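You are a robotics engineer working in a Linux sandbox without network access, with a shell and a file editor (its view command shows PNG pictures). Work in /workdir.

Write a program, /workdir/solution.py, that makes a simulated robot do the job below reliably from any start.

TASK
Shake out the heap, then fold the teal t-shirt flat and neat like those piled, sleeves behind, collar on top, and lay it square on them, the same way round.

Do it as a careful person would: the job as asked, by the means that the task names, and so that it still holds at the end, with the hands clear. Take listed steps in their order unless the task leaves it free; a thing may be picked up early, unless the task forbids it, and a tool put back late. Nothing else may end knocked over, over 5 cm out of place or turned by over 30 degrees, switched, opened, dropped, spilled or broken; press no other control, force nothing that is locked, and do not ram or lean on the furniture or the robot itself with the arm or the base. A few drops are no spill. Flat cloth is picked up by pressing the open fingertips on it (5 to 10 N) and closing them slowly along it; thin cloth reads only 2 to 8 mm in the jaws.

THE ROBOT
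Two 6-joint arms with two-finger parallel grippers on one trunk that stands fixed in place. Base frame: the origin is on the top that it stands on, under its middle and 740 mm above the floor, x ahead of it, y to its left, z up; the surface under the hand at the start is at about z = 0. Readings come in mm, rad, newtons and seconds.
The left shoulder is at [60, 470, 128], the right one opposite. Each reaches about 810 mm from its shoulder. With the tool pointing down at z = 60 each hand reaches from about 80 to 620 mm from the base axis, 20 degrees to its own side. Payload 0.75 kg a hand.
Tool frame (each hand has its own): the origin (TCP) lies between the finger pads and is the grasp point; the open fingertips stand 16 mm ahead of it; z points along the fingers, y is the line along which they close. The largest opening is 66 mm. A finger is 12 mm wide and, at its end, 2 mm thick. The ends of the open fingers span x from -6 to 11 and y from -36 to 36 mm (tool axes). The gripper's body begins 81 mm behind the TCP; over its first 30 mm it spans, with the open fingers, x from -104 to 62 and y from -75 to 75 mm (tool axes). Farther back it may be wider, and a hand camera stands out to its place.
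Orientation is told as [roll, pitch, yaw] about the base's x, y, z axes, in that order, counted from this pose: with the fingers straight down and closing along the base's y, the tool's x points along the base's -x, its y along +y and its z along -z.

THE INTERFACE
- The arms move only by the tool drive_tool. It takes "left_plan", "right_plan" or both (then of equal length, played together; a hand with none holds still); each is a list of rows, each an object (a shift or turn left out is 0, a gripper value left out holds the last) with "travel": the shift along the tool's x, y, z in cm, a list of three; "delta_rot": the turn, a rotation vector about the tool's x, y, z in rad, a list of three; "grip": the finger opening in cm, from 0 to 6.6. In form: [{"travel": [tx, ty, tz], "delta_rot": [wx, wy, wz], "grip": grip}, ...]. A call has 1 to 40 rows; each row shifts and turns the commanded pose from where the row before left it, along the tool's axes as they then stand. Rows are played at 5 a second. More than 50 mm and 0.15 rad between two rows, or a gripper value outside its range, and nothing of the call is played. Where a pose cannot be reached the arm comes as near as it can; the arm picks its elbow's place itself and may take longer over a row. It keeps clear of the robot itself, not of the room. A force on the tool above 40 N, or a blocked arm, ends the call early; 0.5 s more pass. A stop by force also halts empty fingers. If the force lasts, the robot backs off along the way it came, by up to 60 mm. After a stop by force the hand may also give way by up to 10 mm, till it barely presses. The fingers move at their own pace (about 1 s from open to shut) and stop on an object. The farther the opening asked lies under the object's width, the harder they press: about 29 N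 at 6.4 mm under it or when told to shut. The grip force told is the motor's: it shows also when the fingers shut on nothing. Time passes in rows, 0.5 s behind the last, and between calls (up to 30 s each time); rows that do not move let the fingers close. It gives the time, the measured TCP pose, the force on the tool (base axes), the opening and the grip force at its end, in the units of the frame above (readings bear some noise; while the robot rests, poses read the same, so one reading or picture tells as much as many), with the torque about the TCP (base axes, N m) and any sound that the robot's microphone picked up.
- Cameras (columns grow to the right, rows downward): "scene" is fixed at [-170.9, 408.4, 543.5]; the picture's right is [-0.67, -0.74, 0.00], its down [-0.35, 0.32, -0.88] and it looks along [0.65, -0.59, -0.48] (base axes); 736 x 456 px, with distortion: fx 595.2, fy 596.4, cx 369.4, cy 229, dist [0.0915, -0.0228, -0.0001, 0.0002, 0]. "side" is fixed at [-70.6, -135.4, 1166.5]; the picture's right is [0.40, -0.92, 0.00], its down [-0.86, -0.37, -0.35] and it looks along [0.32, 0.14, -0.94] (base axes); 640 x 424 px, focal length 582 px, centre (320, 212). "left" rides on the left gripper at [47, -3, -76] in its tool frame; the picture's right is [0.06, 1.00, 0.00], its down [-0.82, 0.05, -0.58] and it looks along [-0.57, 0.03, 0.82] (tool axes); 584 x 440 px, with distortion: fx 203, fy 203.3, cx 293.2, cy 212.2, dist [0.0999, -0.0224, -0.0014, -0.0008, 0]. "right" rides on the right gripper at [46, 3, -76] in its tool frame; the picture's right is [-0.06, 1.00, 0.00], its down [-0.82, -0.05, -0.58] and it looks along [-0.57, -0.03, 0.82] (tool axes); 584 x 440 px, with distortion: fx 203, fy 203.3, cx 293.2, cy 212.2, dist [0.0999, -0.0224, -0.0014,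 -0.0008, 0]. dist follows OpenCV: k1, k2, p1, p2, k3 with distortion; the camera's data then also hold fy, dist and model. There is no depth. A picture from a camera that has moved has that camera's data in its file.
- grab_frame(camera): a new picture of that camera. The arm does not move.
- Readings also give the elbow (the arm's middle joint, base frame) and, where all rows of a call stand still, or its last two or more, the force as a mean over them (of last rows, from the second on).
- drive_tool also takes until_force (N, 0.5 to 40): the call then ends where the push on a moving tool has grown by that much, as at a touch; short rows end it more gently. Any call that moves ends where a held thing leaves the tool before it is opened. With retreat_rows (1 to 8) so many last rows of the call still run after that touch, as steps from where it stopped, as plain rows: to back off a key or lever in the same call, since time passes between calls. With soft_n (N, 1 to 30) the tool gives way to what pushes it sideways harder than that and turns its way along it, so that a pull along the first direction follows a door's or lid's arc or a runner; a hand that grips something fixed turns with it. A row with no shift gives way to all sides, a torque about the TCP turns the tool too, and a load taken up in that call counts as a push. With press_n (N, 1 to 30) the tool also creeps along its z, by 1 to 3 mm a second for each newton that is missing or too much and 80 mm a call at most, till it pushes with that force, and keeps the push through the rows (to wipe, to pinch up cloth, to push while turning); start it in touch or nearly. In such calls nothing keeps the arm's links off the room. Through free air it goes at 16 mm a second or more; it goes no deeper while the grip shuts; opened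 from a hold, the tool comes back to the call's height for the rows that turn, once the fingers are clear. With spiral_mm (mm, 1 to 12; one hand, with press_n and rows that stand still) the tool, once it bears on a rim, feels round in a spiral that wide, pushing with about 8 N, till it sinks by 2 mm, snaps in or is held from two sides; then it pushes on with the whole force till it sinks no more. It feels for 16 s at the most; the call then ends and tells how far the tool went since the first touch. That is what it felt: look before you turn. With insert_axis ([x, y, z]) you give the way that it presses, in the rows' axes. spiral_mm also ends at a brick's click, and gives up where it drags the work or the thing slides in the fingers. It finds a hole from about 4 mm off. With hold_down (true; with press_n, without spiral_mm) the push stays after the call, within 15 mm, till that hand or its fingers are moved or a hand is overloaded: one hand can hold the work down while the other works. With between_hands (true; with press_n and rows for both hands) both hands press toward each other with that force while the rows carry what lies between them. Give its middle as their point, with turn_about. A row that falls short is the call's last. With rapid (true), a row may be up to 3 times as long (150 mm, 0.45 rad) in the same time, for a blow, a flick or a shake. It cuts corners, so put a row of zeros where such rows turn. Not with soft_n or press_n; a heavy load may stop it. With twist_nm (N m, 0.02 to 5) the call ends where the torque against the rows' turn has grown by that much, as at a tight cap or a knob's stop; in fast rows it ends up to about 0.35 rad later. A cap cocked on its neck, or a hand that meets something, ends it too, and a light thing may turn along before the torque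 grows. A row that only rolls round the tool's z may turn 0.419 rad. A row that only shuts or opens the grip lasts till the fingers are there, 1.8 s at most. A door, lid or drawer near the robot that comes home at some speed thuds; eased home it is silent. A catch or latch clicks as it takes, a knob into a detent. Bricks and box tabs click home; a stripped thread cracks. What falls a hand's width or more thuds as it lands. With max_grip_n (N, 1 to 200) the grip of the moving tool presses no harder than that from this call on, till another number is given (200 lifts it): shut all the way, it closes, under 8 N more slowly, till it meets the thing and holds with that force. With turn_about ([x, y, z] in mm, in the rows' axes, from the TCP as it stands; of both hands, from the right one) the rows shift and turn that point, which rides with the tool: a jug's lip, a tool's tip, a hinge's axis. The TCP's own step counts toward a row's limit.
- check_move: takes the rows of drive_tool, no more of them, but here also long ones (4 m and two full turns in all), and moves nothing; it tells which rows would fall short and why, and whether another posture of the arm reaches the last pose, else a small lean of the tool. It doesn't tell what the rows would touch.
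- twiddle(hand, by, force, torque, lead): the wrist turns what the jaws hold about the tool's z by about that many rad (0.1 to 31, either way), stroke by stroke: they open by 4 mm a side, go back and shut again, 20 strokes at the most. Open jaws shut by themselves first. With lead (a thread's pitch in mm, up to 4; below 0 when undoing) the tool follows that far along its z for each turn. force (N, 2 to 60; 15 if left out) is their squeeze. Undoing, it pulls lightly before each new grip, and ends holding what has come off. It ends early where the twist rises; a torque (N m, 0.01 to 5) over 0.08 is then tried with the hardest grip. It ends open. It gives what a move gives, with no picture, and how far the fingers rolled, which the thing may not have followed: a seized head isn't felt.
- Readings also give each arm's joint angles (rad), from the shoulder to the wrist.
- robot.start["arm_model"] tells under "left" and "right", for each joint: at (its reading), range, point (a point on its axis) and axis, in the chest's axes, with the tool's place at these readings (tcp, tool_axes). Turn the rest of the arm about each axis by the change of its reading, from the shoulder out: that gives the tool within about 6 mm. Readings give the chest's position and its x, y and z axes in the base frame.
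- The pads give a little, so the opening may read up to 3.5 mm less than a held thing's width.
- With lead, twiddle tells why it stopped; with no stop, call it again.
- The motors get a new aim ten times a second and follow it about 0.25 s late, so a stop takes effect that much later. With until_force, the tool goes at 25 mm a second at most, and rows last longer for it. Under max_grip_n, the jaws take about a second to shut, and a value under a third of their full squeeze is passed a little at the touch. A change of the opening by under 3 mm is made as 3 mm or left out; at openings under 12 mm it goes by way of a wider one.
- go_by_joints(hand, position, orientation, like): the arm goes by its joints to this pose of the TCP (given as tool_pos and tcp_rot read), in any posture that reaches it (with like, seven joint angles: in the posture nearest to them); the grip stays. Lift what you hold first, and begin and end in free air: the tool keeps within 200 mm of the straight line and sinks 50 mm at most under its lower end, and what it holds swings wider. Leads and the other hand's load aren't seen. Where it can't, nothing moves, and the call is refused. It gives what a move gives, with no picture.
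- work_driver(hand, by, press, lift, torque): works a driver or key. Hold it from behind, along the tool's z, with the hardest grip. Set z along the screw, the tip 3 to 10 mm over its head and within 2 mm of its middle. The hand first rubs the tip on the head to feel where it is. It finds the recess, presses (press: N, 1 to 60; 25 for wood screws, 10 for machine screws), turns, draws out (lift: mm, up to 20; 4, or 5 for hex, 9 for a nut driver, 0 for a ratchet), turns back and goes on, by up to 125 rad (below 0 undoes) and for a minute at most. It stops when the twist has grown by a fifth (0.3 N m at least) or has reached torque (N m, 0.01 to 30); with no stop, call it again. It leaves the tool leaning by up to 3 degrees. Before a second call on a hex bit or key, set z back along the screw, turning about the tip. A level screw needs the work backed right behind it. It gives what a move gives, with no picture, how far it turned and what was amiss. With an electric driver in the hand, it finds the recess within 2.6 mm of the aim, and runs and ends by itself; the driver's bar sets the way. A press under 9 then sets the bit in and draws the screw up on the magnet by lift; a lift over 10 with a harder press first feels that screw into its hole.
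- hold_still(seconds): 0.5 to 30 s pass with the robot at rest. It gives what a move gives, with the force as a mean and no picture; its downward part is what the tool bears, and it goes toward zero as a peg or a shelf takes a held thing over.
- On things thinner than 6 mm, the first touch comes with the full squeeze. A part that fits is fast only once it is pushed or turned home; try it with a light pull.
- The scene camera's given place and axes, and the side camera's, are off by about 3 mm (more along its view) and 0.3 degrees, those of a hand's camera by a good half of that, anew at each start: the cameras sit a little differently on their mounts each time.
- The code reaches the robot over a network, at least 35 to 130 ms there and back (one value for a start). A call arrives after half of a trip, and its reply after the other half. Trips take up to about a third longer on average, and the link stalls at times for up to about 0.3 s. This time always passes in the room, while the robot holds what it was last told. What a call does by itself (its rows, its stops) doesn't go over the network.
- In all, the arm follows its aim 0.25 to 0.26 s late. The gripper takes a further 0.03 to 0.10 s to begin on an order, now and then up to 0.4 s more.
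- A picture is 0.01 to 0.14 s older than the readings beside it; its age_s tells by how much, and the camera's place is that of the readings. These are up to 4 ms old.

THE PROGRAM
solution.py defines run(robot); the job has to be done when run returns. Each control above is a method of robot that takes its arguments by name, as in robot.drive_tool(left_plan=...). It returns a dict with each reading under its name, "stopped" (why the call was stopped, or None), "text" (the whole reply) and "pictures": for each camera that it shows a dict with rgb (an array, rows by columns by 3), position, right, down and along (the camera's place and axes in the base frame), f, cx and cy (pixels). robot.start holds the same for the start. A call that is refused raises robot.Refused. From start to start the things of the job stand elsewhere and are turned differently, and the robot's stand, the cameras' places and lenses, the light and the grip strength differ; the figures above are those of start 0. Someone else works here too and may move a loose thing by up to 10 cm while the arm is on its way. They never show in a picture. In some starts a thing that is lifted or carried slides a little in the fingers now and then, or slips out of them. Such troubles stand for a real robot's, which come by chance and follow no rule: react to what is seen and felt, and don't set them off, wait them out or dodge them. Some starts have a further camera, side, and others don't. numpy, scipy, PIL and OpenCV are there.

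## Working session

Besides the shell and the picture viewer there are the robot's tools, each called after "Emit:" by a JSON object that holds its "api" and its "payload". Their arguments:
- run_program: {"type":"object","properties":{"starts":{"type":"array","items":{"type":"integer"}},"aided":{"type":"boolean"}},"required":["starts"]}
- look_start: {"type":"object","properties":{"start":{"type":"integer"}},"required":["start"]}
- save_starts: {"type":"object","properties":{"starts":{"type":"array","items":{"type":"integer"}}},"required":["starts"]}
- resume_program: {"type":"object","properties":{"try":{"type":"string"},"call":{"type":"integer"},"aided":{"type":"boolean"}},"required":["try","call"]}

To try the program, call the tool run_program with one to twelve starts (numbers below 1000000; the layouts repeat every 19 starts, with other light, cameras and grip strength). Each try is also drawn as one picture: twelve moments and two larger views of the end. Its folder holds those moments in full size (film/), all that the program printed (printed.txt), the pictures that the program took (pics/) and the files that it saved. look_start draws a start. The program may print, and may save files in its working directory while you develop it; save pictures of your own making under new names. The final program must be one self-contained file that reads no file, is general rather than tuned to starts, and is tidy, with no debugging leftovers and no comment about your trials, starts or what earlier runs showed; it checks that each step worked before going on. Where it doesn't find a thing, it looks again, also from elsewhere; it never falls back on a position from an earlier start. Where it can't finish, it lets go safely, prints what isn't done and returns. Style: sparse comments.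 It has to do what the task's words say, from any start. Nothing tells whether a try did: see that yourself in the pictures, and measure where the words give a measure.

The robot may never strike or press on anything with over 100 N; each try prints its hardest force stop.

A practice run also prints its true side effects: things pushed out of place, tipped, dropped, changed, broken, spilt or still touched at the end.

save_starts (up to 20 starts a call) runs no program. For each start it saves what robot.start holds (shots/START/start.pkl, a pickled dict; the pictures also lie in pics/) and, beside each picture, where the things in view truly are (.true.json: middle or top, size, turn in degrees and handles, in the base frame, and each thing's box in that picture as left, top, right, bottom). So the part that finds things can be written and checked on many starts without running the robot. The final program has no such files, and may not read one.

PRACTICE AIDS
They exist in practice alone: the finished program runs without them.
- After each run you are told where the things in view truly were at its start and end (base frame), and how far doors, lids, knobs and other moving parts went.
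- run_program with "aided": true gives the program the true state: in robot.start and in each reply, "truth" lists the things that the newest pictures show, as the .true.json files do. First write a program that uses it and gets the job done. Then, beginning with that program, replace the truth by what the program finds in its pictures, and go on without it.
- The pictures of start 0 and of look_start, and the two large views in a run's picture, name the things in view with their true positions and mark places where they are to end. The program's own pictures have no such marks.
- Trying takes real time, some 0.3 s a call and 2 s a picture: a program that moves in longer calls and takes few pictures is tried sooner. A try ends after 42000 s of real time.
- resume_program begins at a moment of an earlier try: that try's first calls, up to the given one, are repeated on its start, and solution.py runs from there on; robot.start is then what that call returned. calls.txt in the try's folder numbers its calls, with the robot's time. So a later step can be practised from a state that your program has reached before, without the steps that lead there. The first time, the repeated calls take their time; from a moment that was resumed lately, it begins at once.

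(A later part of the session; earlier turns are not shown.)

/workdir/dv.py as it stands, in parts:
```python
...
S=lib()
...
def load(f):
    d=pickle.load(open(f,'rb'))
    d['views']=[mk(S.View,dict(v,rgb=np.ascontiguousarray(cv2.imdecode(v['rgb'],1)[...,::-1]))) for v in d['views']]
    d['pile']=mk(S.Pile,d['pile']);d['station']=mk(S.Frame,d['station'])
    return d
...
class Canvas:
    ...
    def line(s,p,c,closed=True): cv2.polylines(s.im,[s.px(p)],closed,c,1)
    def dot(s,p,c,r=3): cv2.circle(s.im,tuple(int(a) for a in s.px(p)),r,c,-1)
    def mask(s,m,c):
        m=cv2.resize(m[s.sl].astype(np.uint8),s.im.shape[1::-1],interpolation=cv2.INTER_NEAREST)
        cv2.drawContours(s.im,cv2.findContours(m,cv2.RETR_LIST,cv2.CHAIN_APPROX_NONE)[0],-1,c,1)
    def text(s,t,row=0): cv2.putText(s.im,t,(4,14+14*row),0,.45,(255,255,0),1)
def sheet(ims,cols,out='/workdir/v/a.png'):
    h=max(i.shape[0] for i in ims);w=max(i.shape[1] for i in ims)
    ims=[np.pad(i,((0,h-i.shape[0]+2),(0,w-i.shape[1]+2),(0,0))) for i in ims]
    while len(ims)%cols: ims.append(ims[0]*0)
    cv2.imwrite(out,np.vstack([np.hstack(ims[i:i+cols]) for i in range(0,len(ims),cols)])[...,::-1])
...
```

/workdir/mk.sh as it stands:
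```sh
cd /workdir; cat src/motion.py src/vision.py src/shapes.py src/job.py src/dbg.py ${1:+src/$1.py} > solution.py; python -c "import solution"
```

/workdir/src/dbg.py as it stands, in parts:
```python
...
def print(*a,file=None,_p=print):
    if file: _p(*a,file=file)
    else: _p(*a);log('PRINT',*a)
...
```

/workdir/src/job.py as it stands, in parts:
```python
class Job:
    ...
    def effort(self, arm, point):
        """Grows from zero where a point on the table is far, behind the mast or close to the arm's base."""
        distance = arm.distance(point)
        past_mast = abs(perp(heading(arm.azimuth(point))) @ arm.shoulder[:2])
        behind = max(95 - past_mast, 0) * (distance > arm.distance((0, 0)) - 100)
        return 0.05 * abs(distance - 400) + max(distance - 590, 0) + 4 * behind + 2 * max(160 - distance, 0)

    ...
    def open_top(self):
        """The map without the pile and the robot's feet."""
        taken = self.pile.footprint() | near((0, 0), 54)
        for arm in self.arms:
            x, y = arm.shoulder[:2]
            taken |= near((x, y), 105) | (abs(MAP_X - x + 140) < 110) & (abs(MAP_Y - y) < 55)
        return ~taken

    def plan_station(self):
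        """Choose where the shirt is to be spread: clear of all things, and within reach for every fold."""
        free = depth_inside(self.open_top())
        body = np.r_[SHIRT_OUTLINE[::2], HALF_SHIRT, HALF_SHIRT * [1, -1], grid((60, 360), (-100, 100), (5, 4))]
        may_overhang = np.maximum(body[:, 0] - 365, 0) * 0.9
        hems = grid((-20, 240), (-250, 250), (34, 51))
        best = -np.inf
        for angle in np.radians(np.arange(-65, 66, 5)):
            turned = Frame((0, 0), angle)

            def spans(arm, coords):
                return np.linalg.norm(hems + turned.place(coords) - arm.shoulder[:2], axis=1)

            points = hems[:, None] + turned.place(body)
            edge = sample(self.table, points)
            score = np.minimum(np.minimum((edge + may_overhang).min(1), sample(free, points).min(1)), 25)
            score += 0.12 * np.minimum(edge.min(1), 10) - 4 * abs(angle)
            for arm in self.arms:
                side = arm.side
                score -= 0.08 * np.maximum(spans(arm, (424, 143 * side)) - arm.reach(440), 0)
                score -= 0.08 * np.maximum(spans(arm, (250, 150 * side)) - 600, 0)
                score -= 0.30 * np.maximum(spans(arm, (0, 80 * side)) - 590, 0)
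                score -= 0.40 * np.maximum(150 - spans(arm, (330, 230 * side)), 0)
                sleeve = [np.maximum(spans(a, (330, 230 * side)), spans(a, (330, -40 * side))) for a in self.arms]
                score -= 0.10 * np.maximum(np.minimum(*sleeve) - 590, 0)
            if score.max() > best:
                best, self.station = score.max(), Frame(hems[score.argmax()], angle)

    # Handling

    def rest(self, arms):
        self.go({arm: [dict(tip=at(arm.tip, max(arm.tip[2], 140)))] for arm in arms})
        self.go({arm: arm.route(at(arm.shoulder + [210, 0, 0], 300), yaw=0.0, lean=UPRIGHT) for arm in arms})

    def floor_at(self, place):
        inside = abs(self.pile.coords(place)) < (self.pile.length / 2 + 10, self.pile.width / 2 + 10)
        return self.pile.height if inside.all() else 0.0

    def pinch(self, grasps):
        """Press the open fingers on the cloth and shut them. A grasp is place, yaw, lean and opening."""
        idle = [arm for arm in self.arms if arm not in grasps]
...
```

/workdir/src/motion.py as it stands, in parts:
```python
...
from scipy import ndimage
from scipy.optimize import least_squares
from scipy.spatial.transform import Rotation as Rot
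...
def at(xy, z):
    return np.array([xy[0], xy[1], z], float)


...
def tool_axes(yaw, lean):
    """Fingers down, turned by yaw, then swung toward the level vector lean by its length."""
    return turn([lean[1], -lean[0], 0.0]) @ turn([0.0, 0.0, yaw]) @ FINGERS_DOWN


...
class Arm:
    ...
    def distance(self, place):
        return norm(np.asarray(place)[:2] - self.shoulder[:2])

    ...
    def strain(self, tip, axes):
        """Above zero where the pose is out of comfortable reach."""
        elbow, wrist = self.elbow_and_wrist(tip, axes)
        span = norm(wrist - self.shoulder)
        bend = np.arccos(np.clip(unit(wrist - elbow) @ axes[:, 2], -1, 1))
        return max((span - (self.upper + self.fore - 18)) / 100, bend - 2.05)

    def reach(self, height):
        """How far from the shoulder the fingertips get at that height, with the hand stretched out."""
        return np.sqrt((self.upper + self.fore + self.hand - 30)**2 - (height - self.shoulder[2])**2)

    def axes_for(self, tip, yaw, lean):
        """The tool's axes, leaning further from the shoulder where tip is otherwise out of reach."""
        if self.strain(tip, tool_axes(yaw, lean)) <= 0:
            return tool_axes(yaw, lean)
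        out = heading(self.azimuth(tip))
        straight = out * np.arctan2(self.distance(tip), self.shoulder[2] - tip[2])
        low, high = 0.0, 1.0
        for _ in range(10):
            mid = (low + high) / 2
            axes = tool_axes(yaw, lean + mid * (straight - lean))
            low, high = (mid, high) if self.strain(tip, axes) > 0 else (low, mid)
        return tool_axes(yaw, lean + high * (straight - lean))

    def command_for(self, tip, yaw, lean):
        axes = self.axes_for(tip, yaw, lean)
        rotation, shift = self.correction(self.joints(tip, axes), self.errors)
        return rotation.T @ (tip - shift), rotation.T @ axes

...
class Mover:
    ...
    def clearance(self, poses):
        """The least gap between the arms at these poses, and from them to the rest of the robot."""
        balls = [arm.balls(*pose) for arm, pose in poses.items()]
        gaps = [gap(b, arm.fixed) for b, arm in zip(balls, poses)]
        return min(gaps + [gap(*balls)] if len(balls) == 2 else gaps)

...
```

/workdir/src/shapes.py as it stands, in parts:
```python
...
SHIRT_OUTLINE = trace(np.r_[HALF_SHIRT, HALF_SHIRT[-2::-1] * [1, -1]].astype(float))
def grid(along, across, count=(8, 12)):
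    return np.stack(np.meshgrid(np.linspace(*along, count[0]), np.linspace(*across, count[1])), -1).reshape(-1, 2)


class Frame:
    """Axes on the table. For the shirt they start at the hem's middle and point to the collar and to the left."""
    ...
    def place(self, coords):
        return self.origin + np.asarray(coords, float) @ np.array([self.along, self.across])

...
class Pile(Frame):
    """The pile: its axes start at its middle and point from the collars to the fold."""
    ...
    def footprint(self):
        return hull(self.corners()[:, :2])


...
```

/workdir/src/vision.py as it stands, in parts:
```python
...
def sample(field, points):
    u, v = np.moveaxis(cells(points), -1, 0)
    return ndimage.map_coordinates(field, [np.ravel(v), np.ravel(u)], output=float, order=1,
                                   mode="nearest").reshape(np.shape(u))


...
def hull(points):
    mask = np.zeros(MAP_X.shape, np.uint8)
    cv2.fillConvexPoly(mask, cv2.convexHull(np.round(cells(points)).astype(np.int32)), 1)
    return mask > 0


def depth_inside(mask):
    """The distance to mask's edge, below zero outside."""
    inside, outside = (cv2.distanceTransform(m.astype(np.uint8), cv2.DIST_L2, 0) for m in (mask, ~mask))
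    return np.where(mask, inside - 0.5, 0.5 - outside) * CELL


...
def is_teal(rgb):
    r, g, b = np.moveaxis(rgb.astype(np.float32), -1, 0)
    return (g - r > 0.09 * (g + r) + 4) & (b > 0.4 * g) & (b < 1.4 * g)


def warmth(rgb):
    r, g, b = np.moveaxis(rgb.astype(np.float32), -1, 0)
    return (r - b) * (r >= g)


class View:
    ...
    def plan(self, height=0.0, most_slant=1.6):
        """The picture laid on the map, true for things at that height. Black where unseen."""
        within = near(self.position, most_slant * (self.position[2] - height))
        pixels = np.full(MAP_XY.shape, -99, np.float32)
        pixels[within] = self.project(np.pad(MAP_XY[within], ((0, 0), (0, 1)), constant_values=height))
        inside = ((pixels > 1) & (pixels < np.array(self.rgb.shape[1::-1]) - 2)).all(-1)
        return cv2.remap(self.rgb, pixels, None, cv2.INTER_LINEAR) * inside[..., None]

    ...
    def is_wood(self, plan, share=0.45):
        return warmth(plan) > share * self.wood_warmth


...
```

View /workdir/v/a.png

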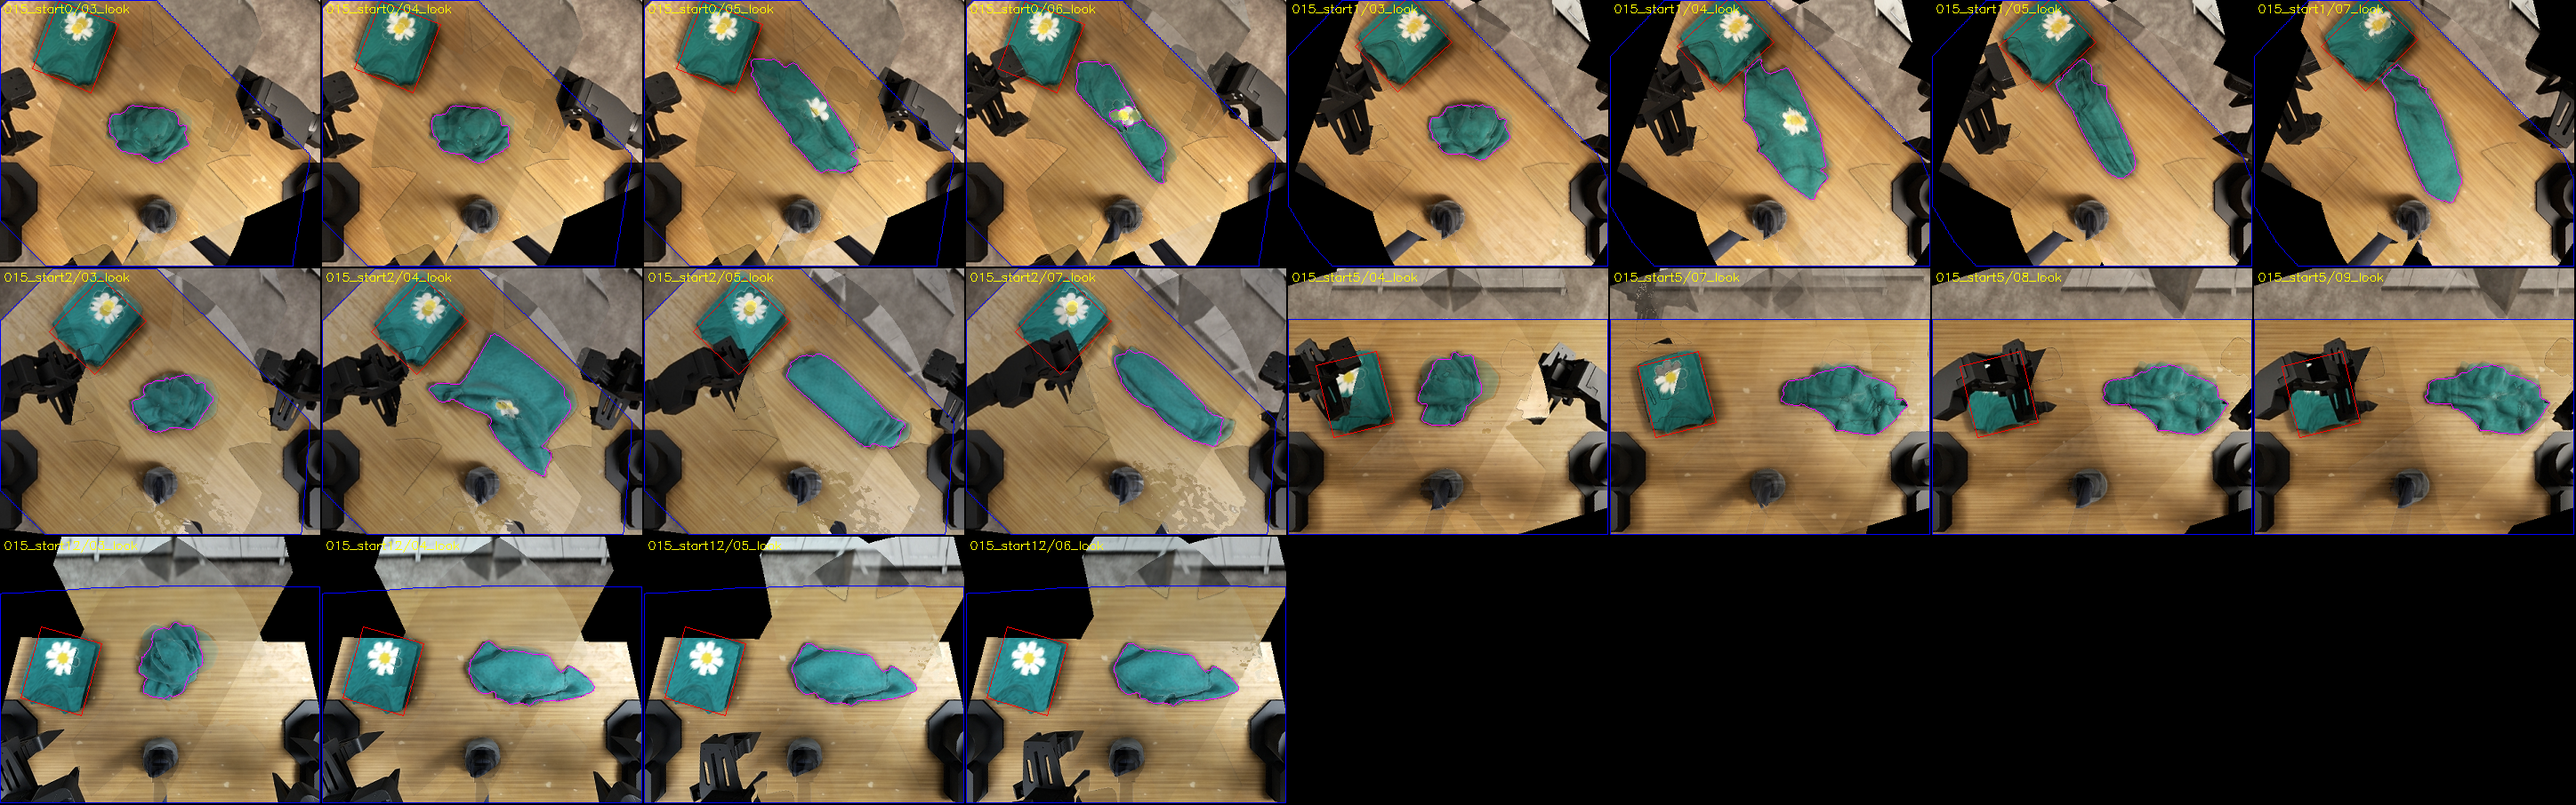

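```bash
cd /workdir && python - <<'EOF'
import re
s=open('src/motion.py').read()
a=s.index("        low, high = 0.0, 1.0\n");b=s.index("    def command_for")
s=s[:a]+'''
        def leaning(share):
            return tool_axes(yaw, lean + share * (straight - lean))

        high = next((share for share in np.arange(1, 17) / 16 if self.strain(tip, leaning(share)) <= 0), 1.0)
        low = high - 1 / 16
        for _ in range(6):
            mid = (low + high) / 2
            low, high = (mid, high) if self.strain(tip, leaning(mid)) > 0 else (low, mid)
        return leaning(high)

'''+s[b:]
s=s.replace("from scipy.optimize import least_squares","from scipy.optimize import least_squares, minimize")
open('src/motion.py','w').write(s)

s=open('src/job.py').read()
a=s.index("    def plan_station");b=s.index("    # Handling")
s=s[:a]+'''    def plan_station(self):
        """Choose where the shirt is to be spread: clear of all things, and within reach for every fold."""
        room = np.minimum(depth_inside(self.open_top()), depth_inside(~self.pile.footprint()) - 8)

        def frame(x):
            return Frame(x[:2], x[2] / 300)

        def lying(x):
            outline = frame(x).place(SHIRT_OUTLINE)
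            edge, top = sample(self.table, outline), SHIRT_OUTLINE[:, 0] > 365
            overhang = max(-edge[top].min(), 0)
            return (3 * max(8 - sample(room, outline).min(), 0) + max(20 - edge[~top].min(), 0)
                    + 0.3 * overhang + 0.7 * max(overhang - 45, 0))

        def cost(x):
            return lying(x) + self.awkwardness(frame(x))

        guesses = [(x, y, 300 * angle) for angle in np.arange(-0.9, 0.91, 0.15)
                   for x, y in sorted(grid((20, 160), (-150, 150), (8, 13)), key=lambda p: lying((*p, 300 * angle)))[:16]]
        first = np.array(min(guesses, key=cost))
        best = minimize(cost, first, method="Nelder-Mead",
                        options=dict(initial_simplex=first + 15 * np.eye(4, 3), maxfev=120, xatol=1, fatol=0.2))
        self.station = frame(best.x)

    def awkwardness(self, frame):
        """How hard it is for the arms to lay and fold a shirt that lies in frame."""
        cost = 0.0
        for (s, half, z), inward, forward, toe in (((-6, 160, 20), 0.42, 0.42, 0.7), ((4, 75, 3), 0.5, 0, 0)):
            poses = {}
            for arm in self.arms:
                tip = at(frame.place((s, half * arm.side)), z)
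                lean = forward * frame.along - arm.side * inward * frame.across
                poses[arm] = tip, arm.axes_for(tip, frame.angle - arm.side * (np.pi / 2 + toe), lean)
                cost += 0.3 * max(arm.distance(tip) - 540, 0) + 0.3 * max(240 - arm.distance(tip), 0)
            cost += 2 * max(18 - self.mover.clearance(poses), 0)
        for arm in self.arms:
            cost += 0.4 * max(arm.distance(frame.place((424, 143 * arm.side))) - arm.reach(445) + 10, 0)
            cost += 0.1 * max(arm.distance(frame.place((360, 70 * arm.side))) - 600, 0)
            sleeve = frame.place([(330, 230 * arm.side), (330, -40 * arm.side)])
            cost += 0.2 * min(max(self.effort(a, point) for point in sleeve) for a in self.arms)
        return cost

'''+s[b:]
open('src/job.py','w').write(s)
EOF
cat > st.py <<'EOF'
from dv import *
import time
start=pickle.load(open('shots/0/start.pkl','rb'))
class R: pass
r=R();r.start=start
T=pickle.load(open('tables.pkl','rb'));P=pickle.load(open('piles.pkl','rb'))
np.set_printoptions(precision=0,suppress=True)
ims=[]
for k in range(19):
    j=S.Job(r);tm=S.hull(np.array(T[k]));j.table=S.depth_inside(tm);j.pile=S.Pile(P[k][0],P[k][1]-np.pi/2,222,187,36)
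    t=time.time();j.plan_station();f=j.station
    o=f.place(S.SHIRT_OUTLINE)
    print(k,f.origin,'%.0f'%np.degrees(f.angle),'awk %.0f'%j.awkwardness(f),'edge %.0f'%S.sample(j.table,o).min(),'pile %.0f'%S.sample(S.depth_inside(~j.pile.footprint()),o).min(),
      'short',[round(a.distance(f.place((424,143*a.side)))-a.reach(445)) for a in j.arms],'half',[round(a.distance(f.place((360,70*a.side)))) for a in j.arms],'%.1fs'%(time.time()-t))
    c=Canvas(np.dstack([tm*90+j.open_top()*60]*3).astype(np.uint8),(-300,700,-600,600),0.55);c.line(o,(255,255,255));c.dot(j.pile.flower,(255,255,0));c.text(str(k));ims.append(c.im)
sheet(ims,5)
EOF
python st.py
```

```text
0 [70. 17.] -16 awk 19 edge 9 pile 16 short [-99, -278] half [611, 467] 0.3s
1 [ 61. -18.] -28 awk 24 edge -7 pile 16 short [-10, -393] half [692, 361] 0.3s
2 [-201.   40.] -37 awk 3 edge 31 pile 202 short [-134, -583] half [592, 240] 0.4s
3 [134.  85.] -0 awk 37 edge 20 pile 16 short [-170, -82] half [538, 649] 0.3s
4 [ 63. -24.] 4 awk 12 edge 114 pile 156 short [-202, -174] half [533, 546] 0.3s
5 [62. -7.] -6 awk 14 edge 6 pile 16 short [-147, -231] half [576, 502] 0.3s
6 [46. 49.] 24 awk 21 edge 94 pile 16 short [-391, -16] half [354, 694] 0.4s
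7 [61. -8.] -4 awk 13 edge 1 pile 16 short [-158, -220] half [567, 511] 0.4s
8 [-201.   40.] -37 awk 3 edge 43 pile 167 short [-134, -583] half [592, 240] 0.5s
9 [ 42. -57.] -25 awk 19 edge 129 pile 35 short [-10, -399] half [701, 344] 0.5s
10 [64. 16.] -7 awk 11 edge 54 pile 38 short [-153, -224] half [566, 513] 0.4s
11 [ 66. -24.] 9 awk 12 edge 51 pile 17 short [-229, -147] half [510, 569] 0.3s
12 [68. 26.] -9 awk 12 edge 0 pile 18 short [-142, -231] half [573, 510] 0.3s
13 [72. 76.] 12 awk 27 edge 77 pile 16 short [-296, -52] half [429, 670] 0.4s
14 [ 62. -13.] 2 awk 11 edge 54 pile 24 short [-196, -181] half [536, 543] 0.3s
15 [ 65. -24.] 7 awk 12 edge 21 pile 108 short [-220, -156] half [519, 561] 0.3s
16 [-201.   40.] -37 awk 3 edge 158 pile 139 short [-134, -583] half [592, 240] 0.4s
17 [-201.   40.] -37 awk 3 edge 161 pile 150 short [-134, -583] half [592, 240] 0.4s
18 [45. 59.] 23 awk 20 edge 96 pile 16 short [-387, -16] half [354, 697] 0.3s
```

View /workdir/v/a.png

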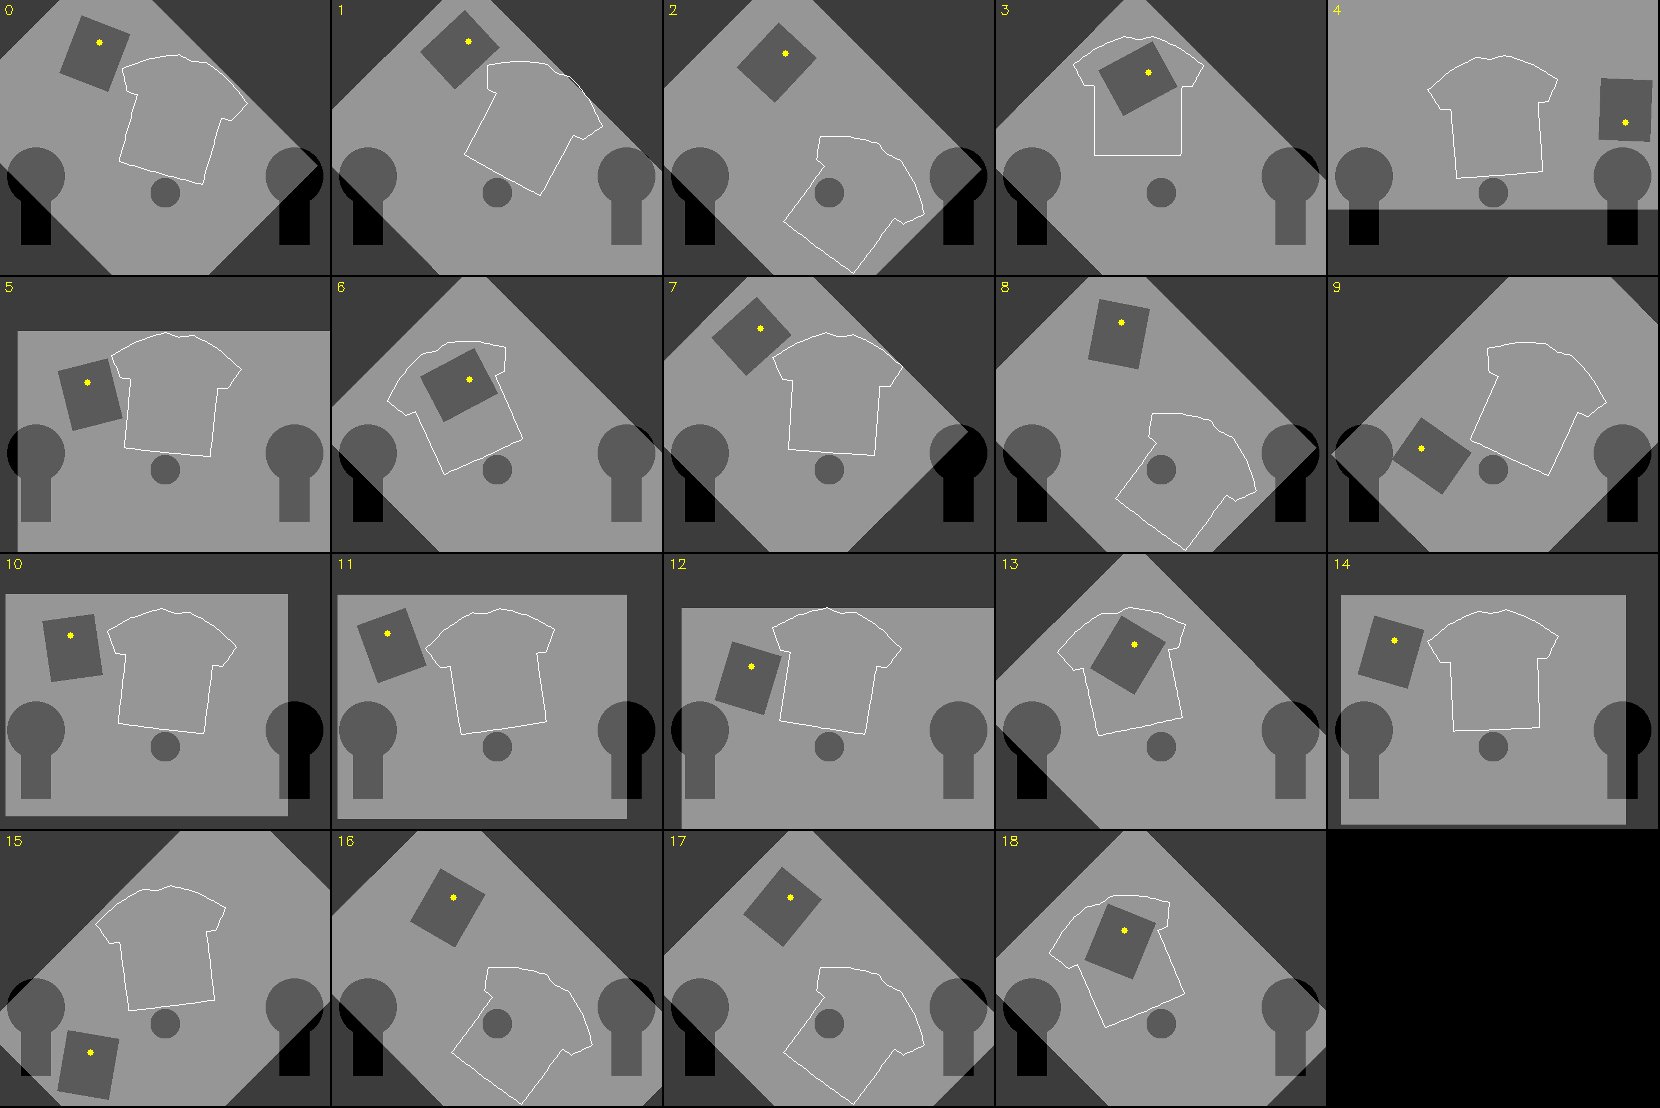

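```bash
cd /workdir && python - <<'EOF'
s=open('src/job.py').read()
s=s.replace('''        room = np.minimum(depth_inside(self.open_top()), depth_inside(~self.pile.footprint()) - 8)
''','''        room = np.minimum(depth_inside(self.open_top()), depth_inside(~self.pile.footprint()) - 8)
        body = np.r_[SHIRT_OUTLINE, grid((50, 370), (-110, 110), (7, 5))]
''')
s=s.replace('''            outline = frame(x).place(SHIRT_OUTLINE)
            edge, top = sample(self.table, outline), SHIRT_OUTLINE[:, 0] > 365
            overhang = max(-edge[top].min(), 0)
            return (3 * max(8 - sample(room, outline).min(), 0) + max(20 - edge[~top].min(), 0)
                    + 0.3 * overhang + 0.7 * max(overhang - 45, 0))
''','''            points = frame(x).place(body)
            edge, top, free = sample(self.table, points), body[:, 0] > 365, sample(room, points).min()
            overhang = max(10 - edge[top].min(), 0)
            return (3 * max(6 - free, 0) + 0.2 * max(30 - free, 0) + max(20 - edge[~top].min(), 0)
                    + 0.3 * overhang + 0.7 * max(overhang - 55, 0))
''')
open('src/job.py','w').write(s)
EOF
python st.py
```

```text
0 [66. 15.] -14 awk 18 edge 11 pile 14 short [-107, -275] half [605, 470] 0.4s
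1 [ 57. -21.] -28 awk 23 edge -7 pile 21 short [-11, -397] half [692, 357] 0.3s
2 [68. -3.] -30 awk 25 edge -28 pile 16 short [-10, -392] half [689, 366] 0.4s
3 [ 99. -12.] -46 awk 78 edge -57 pile 14 short [89, -489] half [771, 282] 0.3s
4 [ 61. -16.] 6 awk 11 edge 108 pile 173 short [-218, -162] half [518, 558] 0.4s
5 [59. -7.] -6 awk 14 edge 9 pile 14 short [-150, -232] half [573, 501] 0.4s
6 [ 37. -53.] -33 awk 43 edge -31 pile 16 short [29, -462] half [732, 291] 0.3s
7 [60.  0.] -6 awk 12 edge 7 pile 14 short [-155, -227] half [568, 507] 0.3s
8 [69. -2.] -30 awk 25 edge -25 pile 21 short [-10, -391] half [689, 367] 0.3s
9 [102. -71.] 4 awk 21 edge 29 pile 21 short [-138, -173] half [598, 538] 0.3s
10 [60. -0.] -3 awk 11 edge 60 pile 26 short [-172, -209] half [553, 522] 0.3s
11 [59.  3.] -1 awk 11 edge 59 pile 52 short [-188, -194] half [539, 536] 0.4s
12 [66. 23.] -9 awk 12 edge 2 pile 17 short [-143, -233] half [573, 507] 0.4s
13 [ 61. -20.] -40 awk 56 edge -39 pile 14 short [48, -479] half [740, 287] 0.5s
14 [ 59. -11.] 1 awk 11 edge 57 pile 29 short [-189, -192] half [541, 534] 0.4s
15 [59. -8.] -1 awk 11 edge 21 pile 120 short [-177, -204] half [551, 524] 0.4s
16 [67. -5.] -31 awk 27 edge -29 pile 15 short [-2, -404] half [696, 356] 0.4s
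17 [ 61. -15.] -32 awk 28 edge -35 pile 15 short [7, -419] half [705, 340] 0.4s
18 [ 49. -34.] -31 awk 28 edge -35 pile 19 short [13, -434] half [715, 321] 0.3s
```

View /workdir/v/a.png

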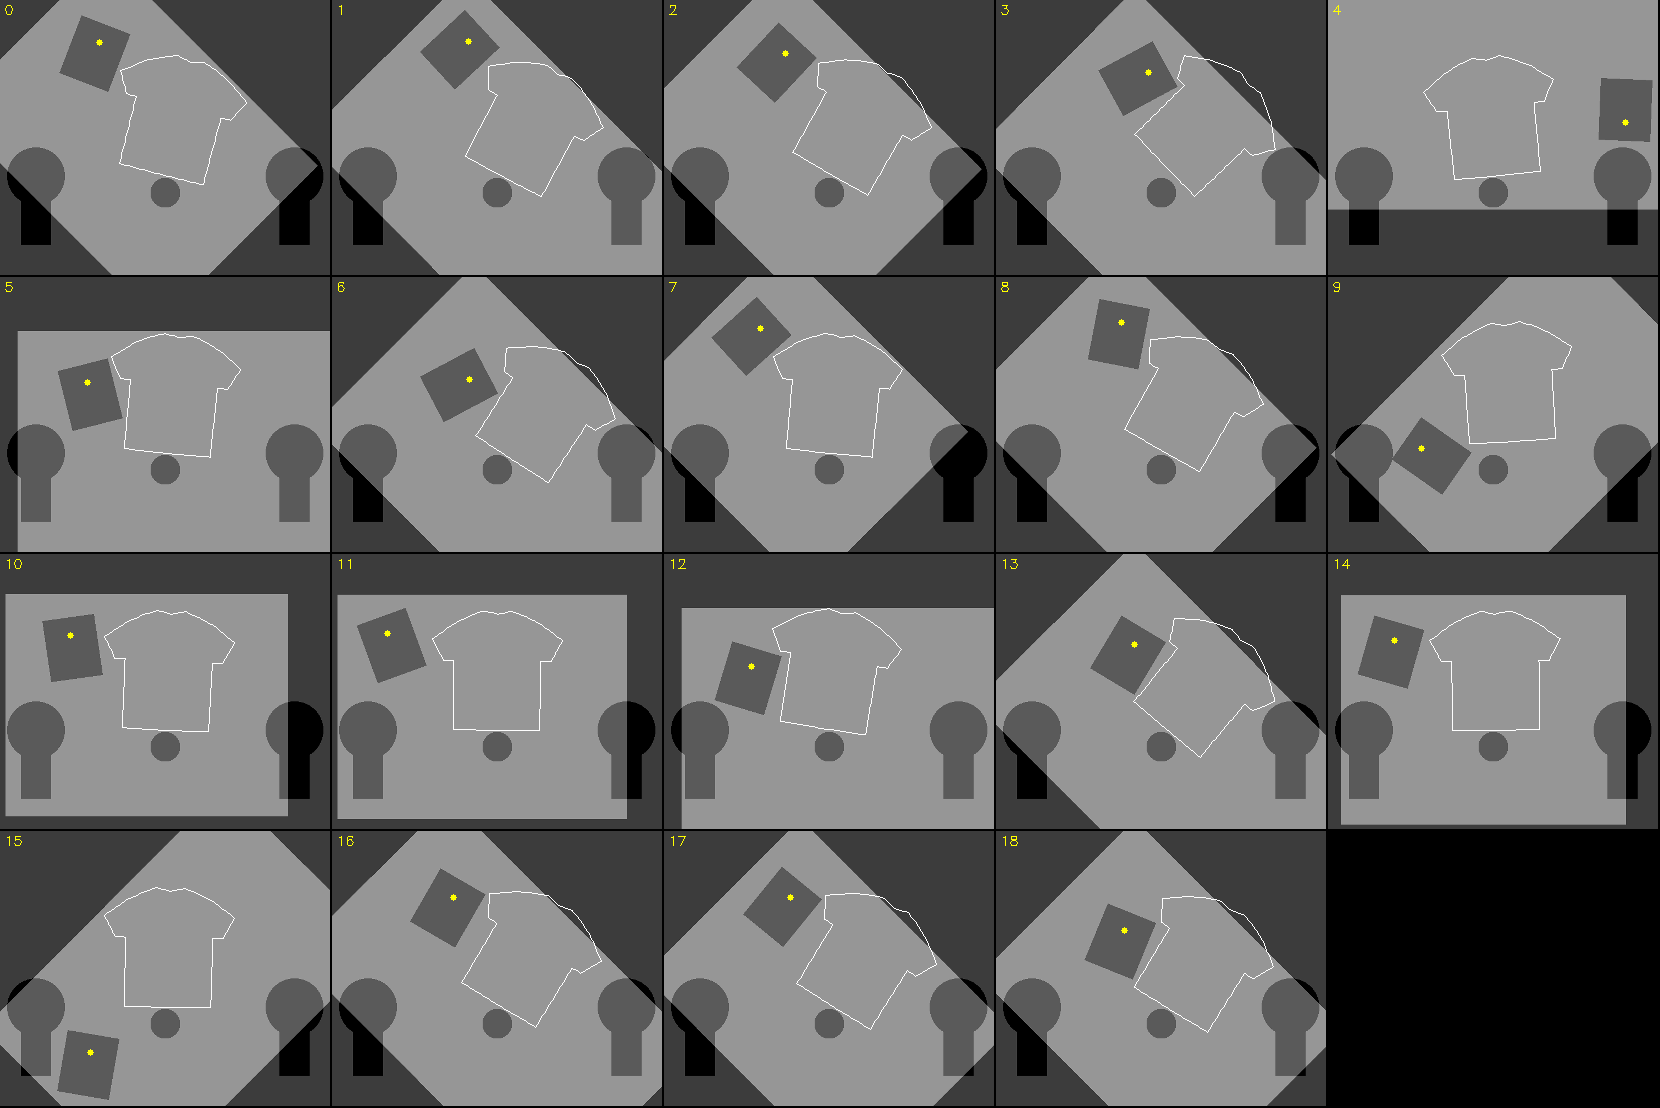

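```bash
cd /workdir && sed -i 's/cost += 0.2 \* min(max(self.effort/cost += 0.1 * min(max(self.effort/' src/job.py && python - <<'EOF'
from dv import *
d=load('runs/015_start14/02_survey.pkl')
V=d['views'];print(len(V))
ims=[]
for i in (0,1,2,9,10,17,18,20):
    v=V[i];p=v.plan(0,1.5);c=Canvas(p,(-350,800,-700,700),0.65);c.mask(v.is_wood(p,.62),(255,0,255));c.text(f'{i} {v.wood_warmth:.0f}');ims.append(c.im)
sheet(ims,4)
EOF
```

```text
22
```

View /workdir/v/a.png

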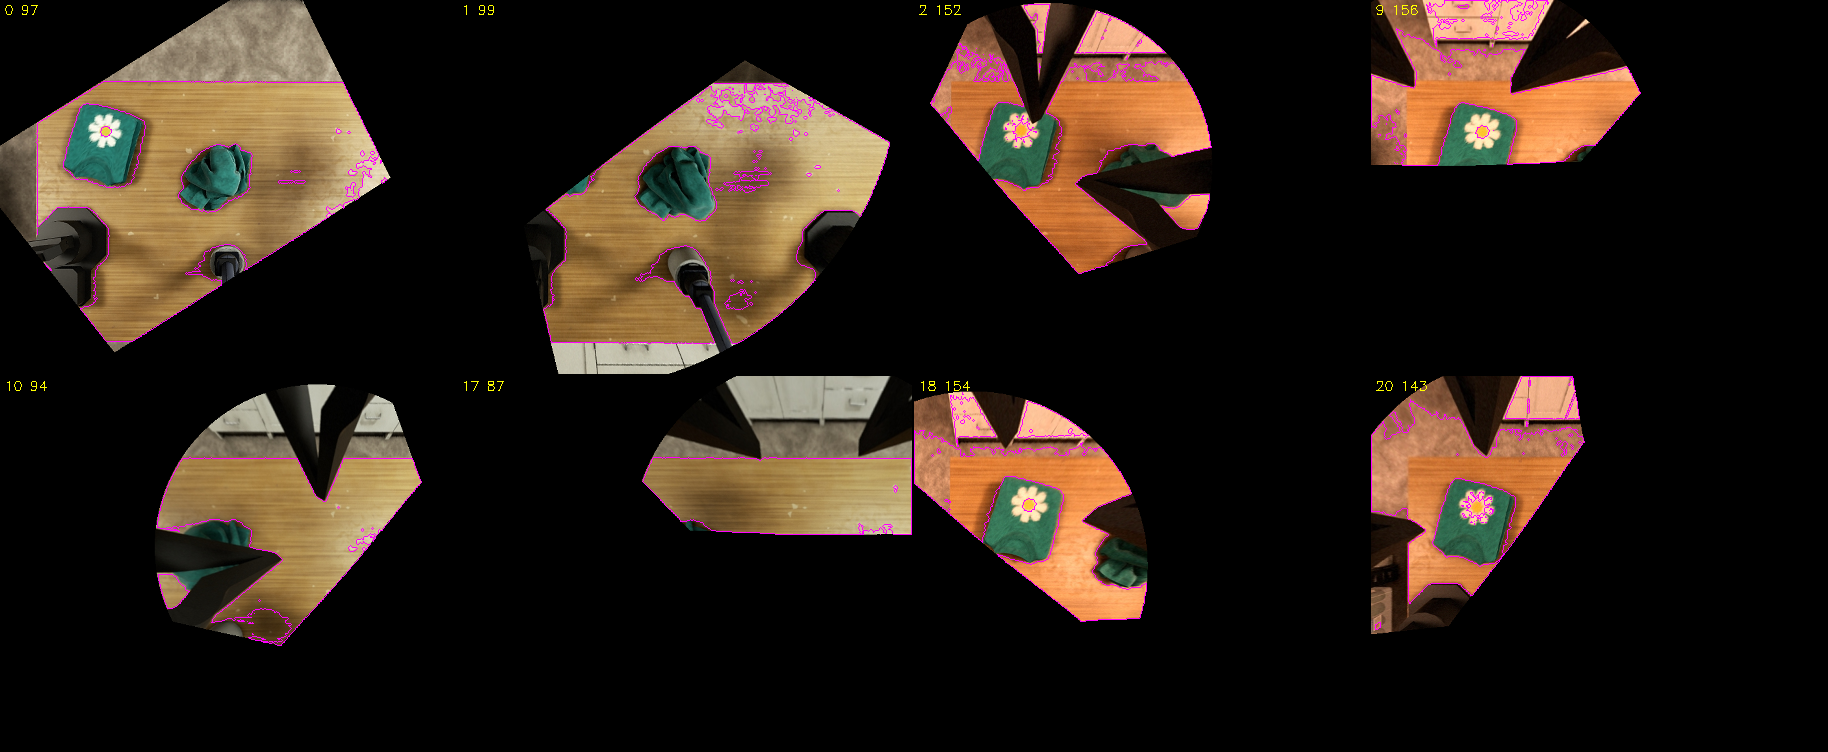

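```bash
cd /workdir && python - <<'EOF'
from dv import *
R=[]
for f in sorted(glob.glob('shots/*/start.pkl')):
    st=pickle.load(open(f,'rb'))
    for c,p in st['pictures'].items():
        rgb=p['rgb'].astype(float)[::2,::2].reshape(-1,3)
        w=S.warmth(rgb);ok=(w>35)&(rgb.max(1)<250)
        sat=w/(rgb[:,0]+rgb[:,2]+1)
        sel=ok&(sat>np.percentile(sat[ok],50))&(w>np.percentile(w[ok],30))
        m=np.median(rgb[sel],0)
        t=S.is_teal(rgb);tm=np.median(rgb[t],0) if t.sum()>200 else np.ones(3)*np.nan
        R.append((c,*m,*tm,ok.mean(),(rgb.max(1)>=250).mean(),f))
A=np.array([r[1:-1] for r in R])
np.set_printoptions(precision=2,suppress=True)
q=[0,5,50,95,100]
print('wood r',np.percentile(A[:,0],q));print('g/r',np.percentile(A[:,1]/A[:,0],q));print('b/r',np.percentile(A[:,2]/A[:,0],q))
print('teal r/g',np.nanpercentile(A[:,3]/A[:,4],q),'b/g',np.nanpercentile(A[:,5]/A[:,4],q))
G=np.array([190,190*.75,190*.39])/A[:,:3];T=A[:,3:6]*G
print('after: teal g',np.nanpercentile(T[:,1],q),'r/g',np.nanpercentile(T[:,0]/T[:,1],q),'b/g',np.nanpercentile(T[:,2]/T[:,1],q))
print('warm share',np.percentile(A[:,6],q),'clipped',np.percentile(A[:,7],q))
# sheet of the most extreme casts after balancing
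idx=list(np.argsort(A[:,1]/A[:,0])[:4])+list(np.argsort(-A[:,1]/A[:,0])[:3])+list(np.argsort(-A[:,2]/A[:,0])[:3])+list(np.argsort(-A[:,7])[:2])
ims=[]
for i in idx:
    rgb=pickle.load(open(R[i][-1],'rb'))['pictures'][R[i][0]]['rgb'];b=np.clip(rgb*G[i],0,255).astype(np.uint8)
    r_,g_,b_=np.moveaxis(cv2.GaussianBlur(b,(0,0),1).astype(float),-1,0)
    m=(r_-b_>0.26*(r_+b_)+6)&(r_>g_)
    o=b.copy();o[m]=o[m]*0.5+[127,0,0];o[S.is_teal(b)]=[0,0,255]
    ims.append(cv2.resize(np.hstack([rgb,o]),(620,220),interpolation=cv2.INTER_AREA))
sheet(ims,3)
EOF
```

```text
wood r [114.   134.   168.5  205.25 233.  ]
g/r [0.57 0.71 0.77 0.84 0.92]
b/r [0.27 0.38 0.45 0.55 0.62]
teal r/g [0.19 0.29 0.38 0.47 0.53] b/g [0.71 0.86 0.93 1.02 1.05]
after: teal g [ 37.17  79.09 113.06 134.45 143.62] r/g [0.21 0.3  0.39 0.48 0.56] b/g [0.67 0.75 0.82 0.88 0.92]
warm share [0.1  0.16 0.36 0.63 0.77] clipped [0.   0.   0.   0.08 0.21]
```

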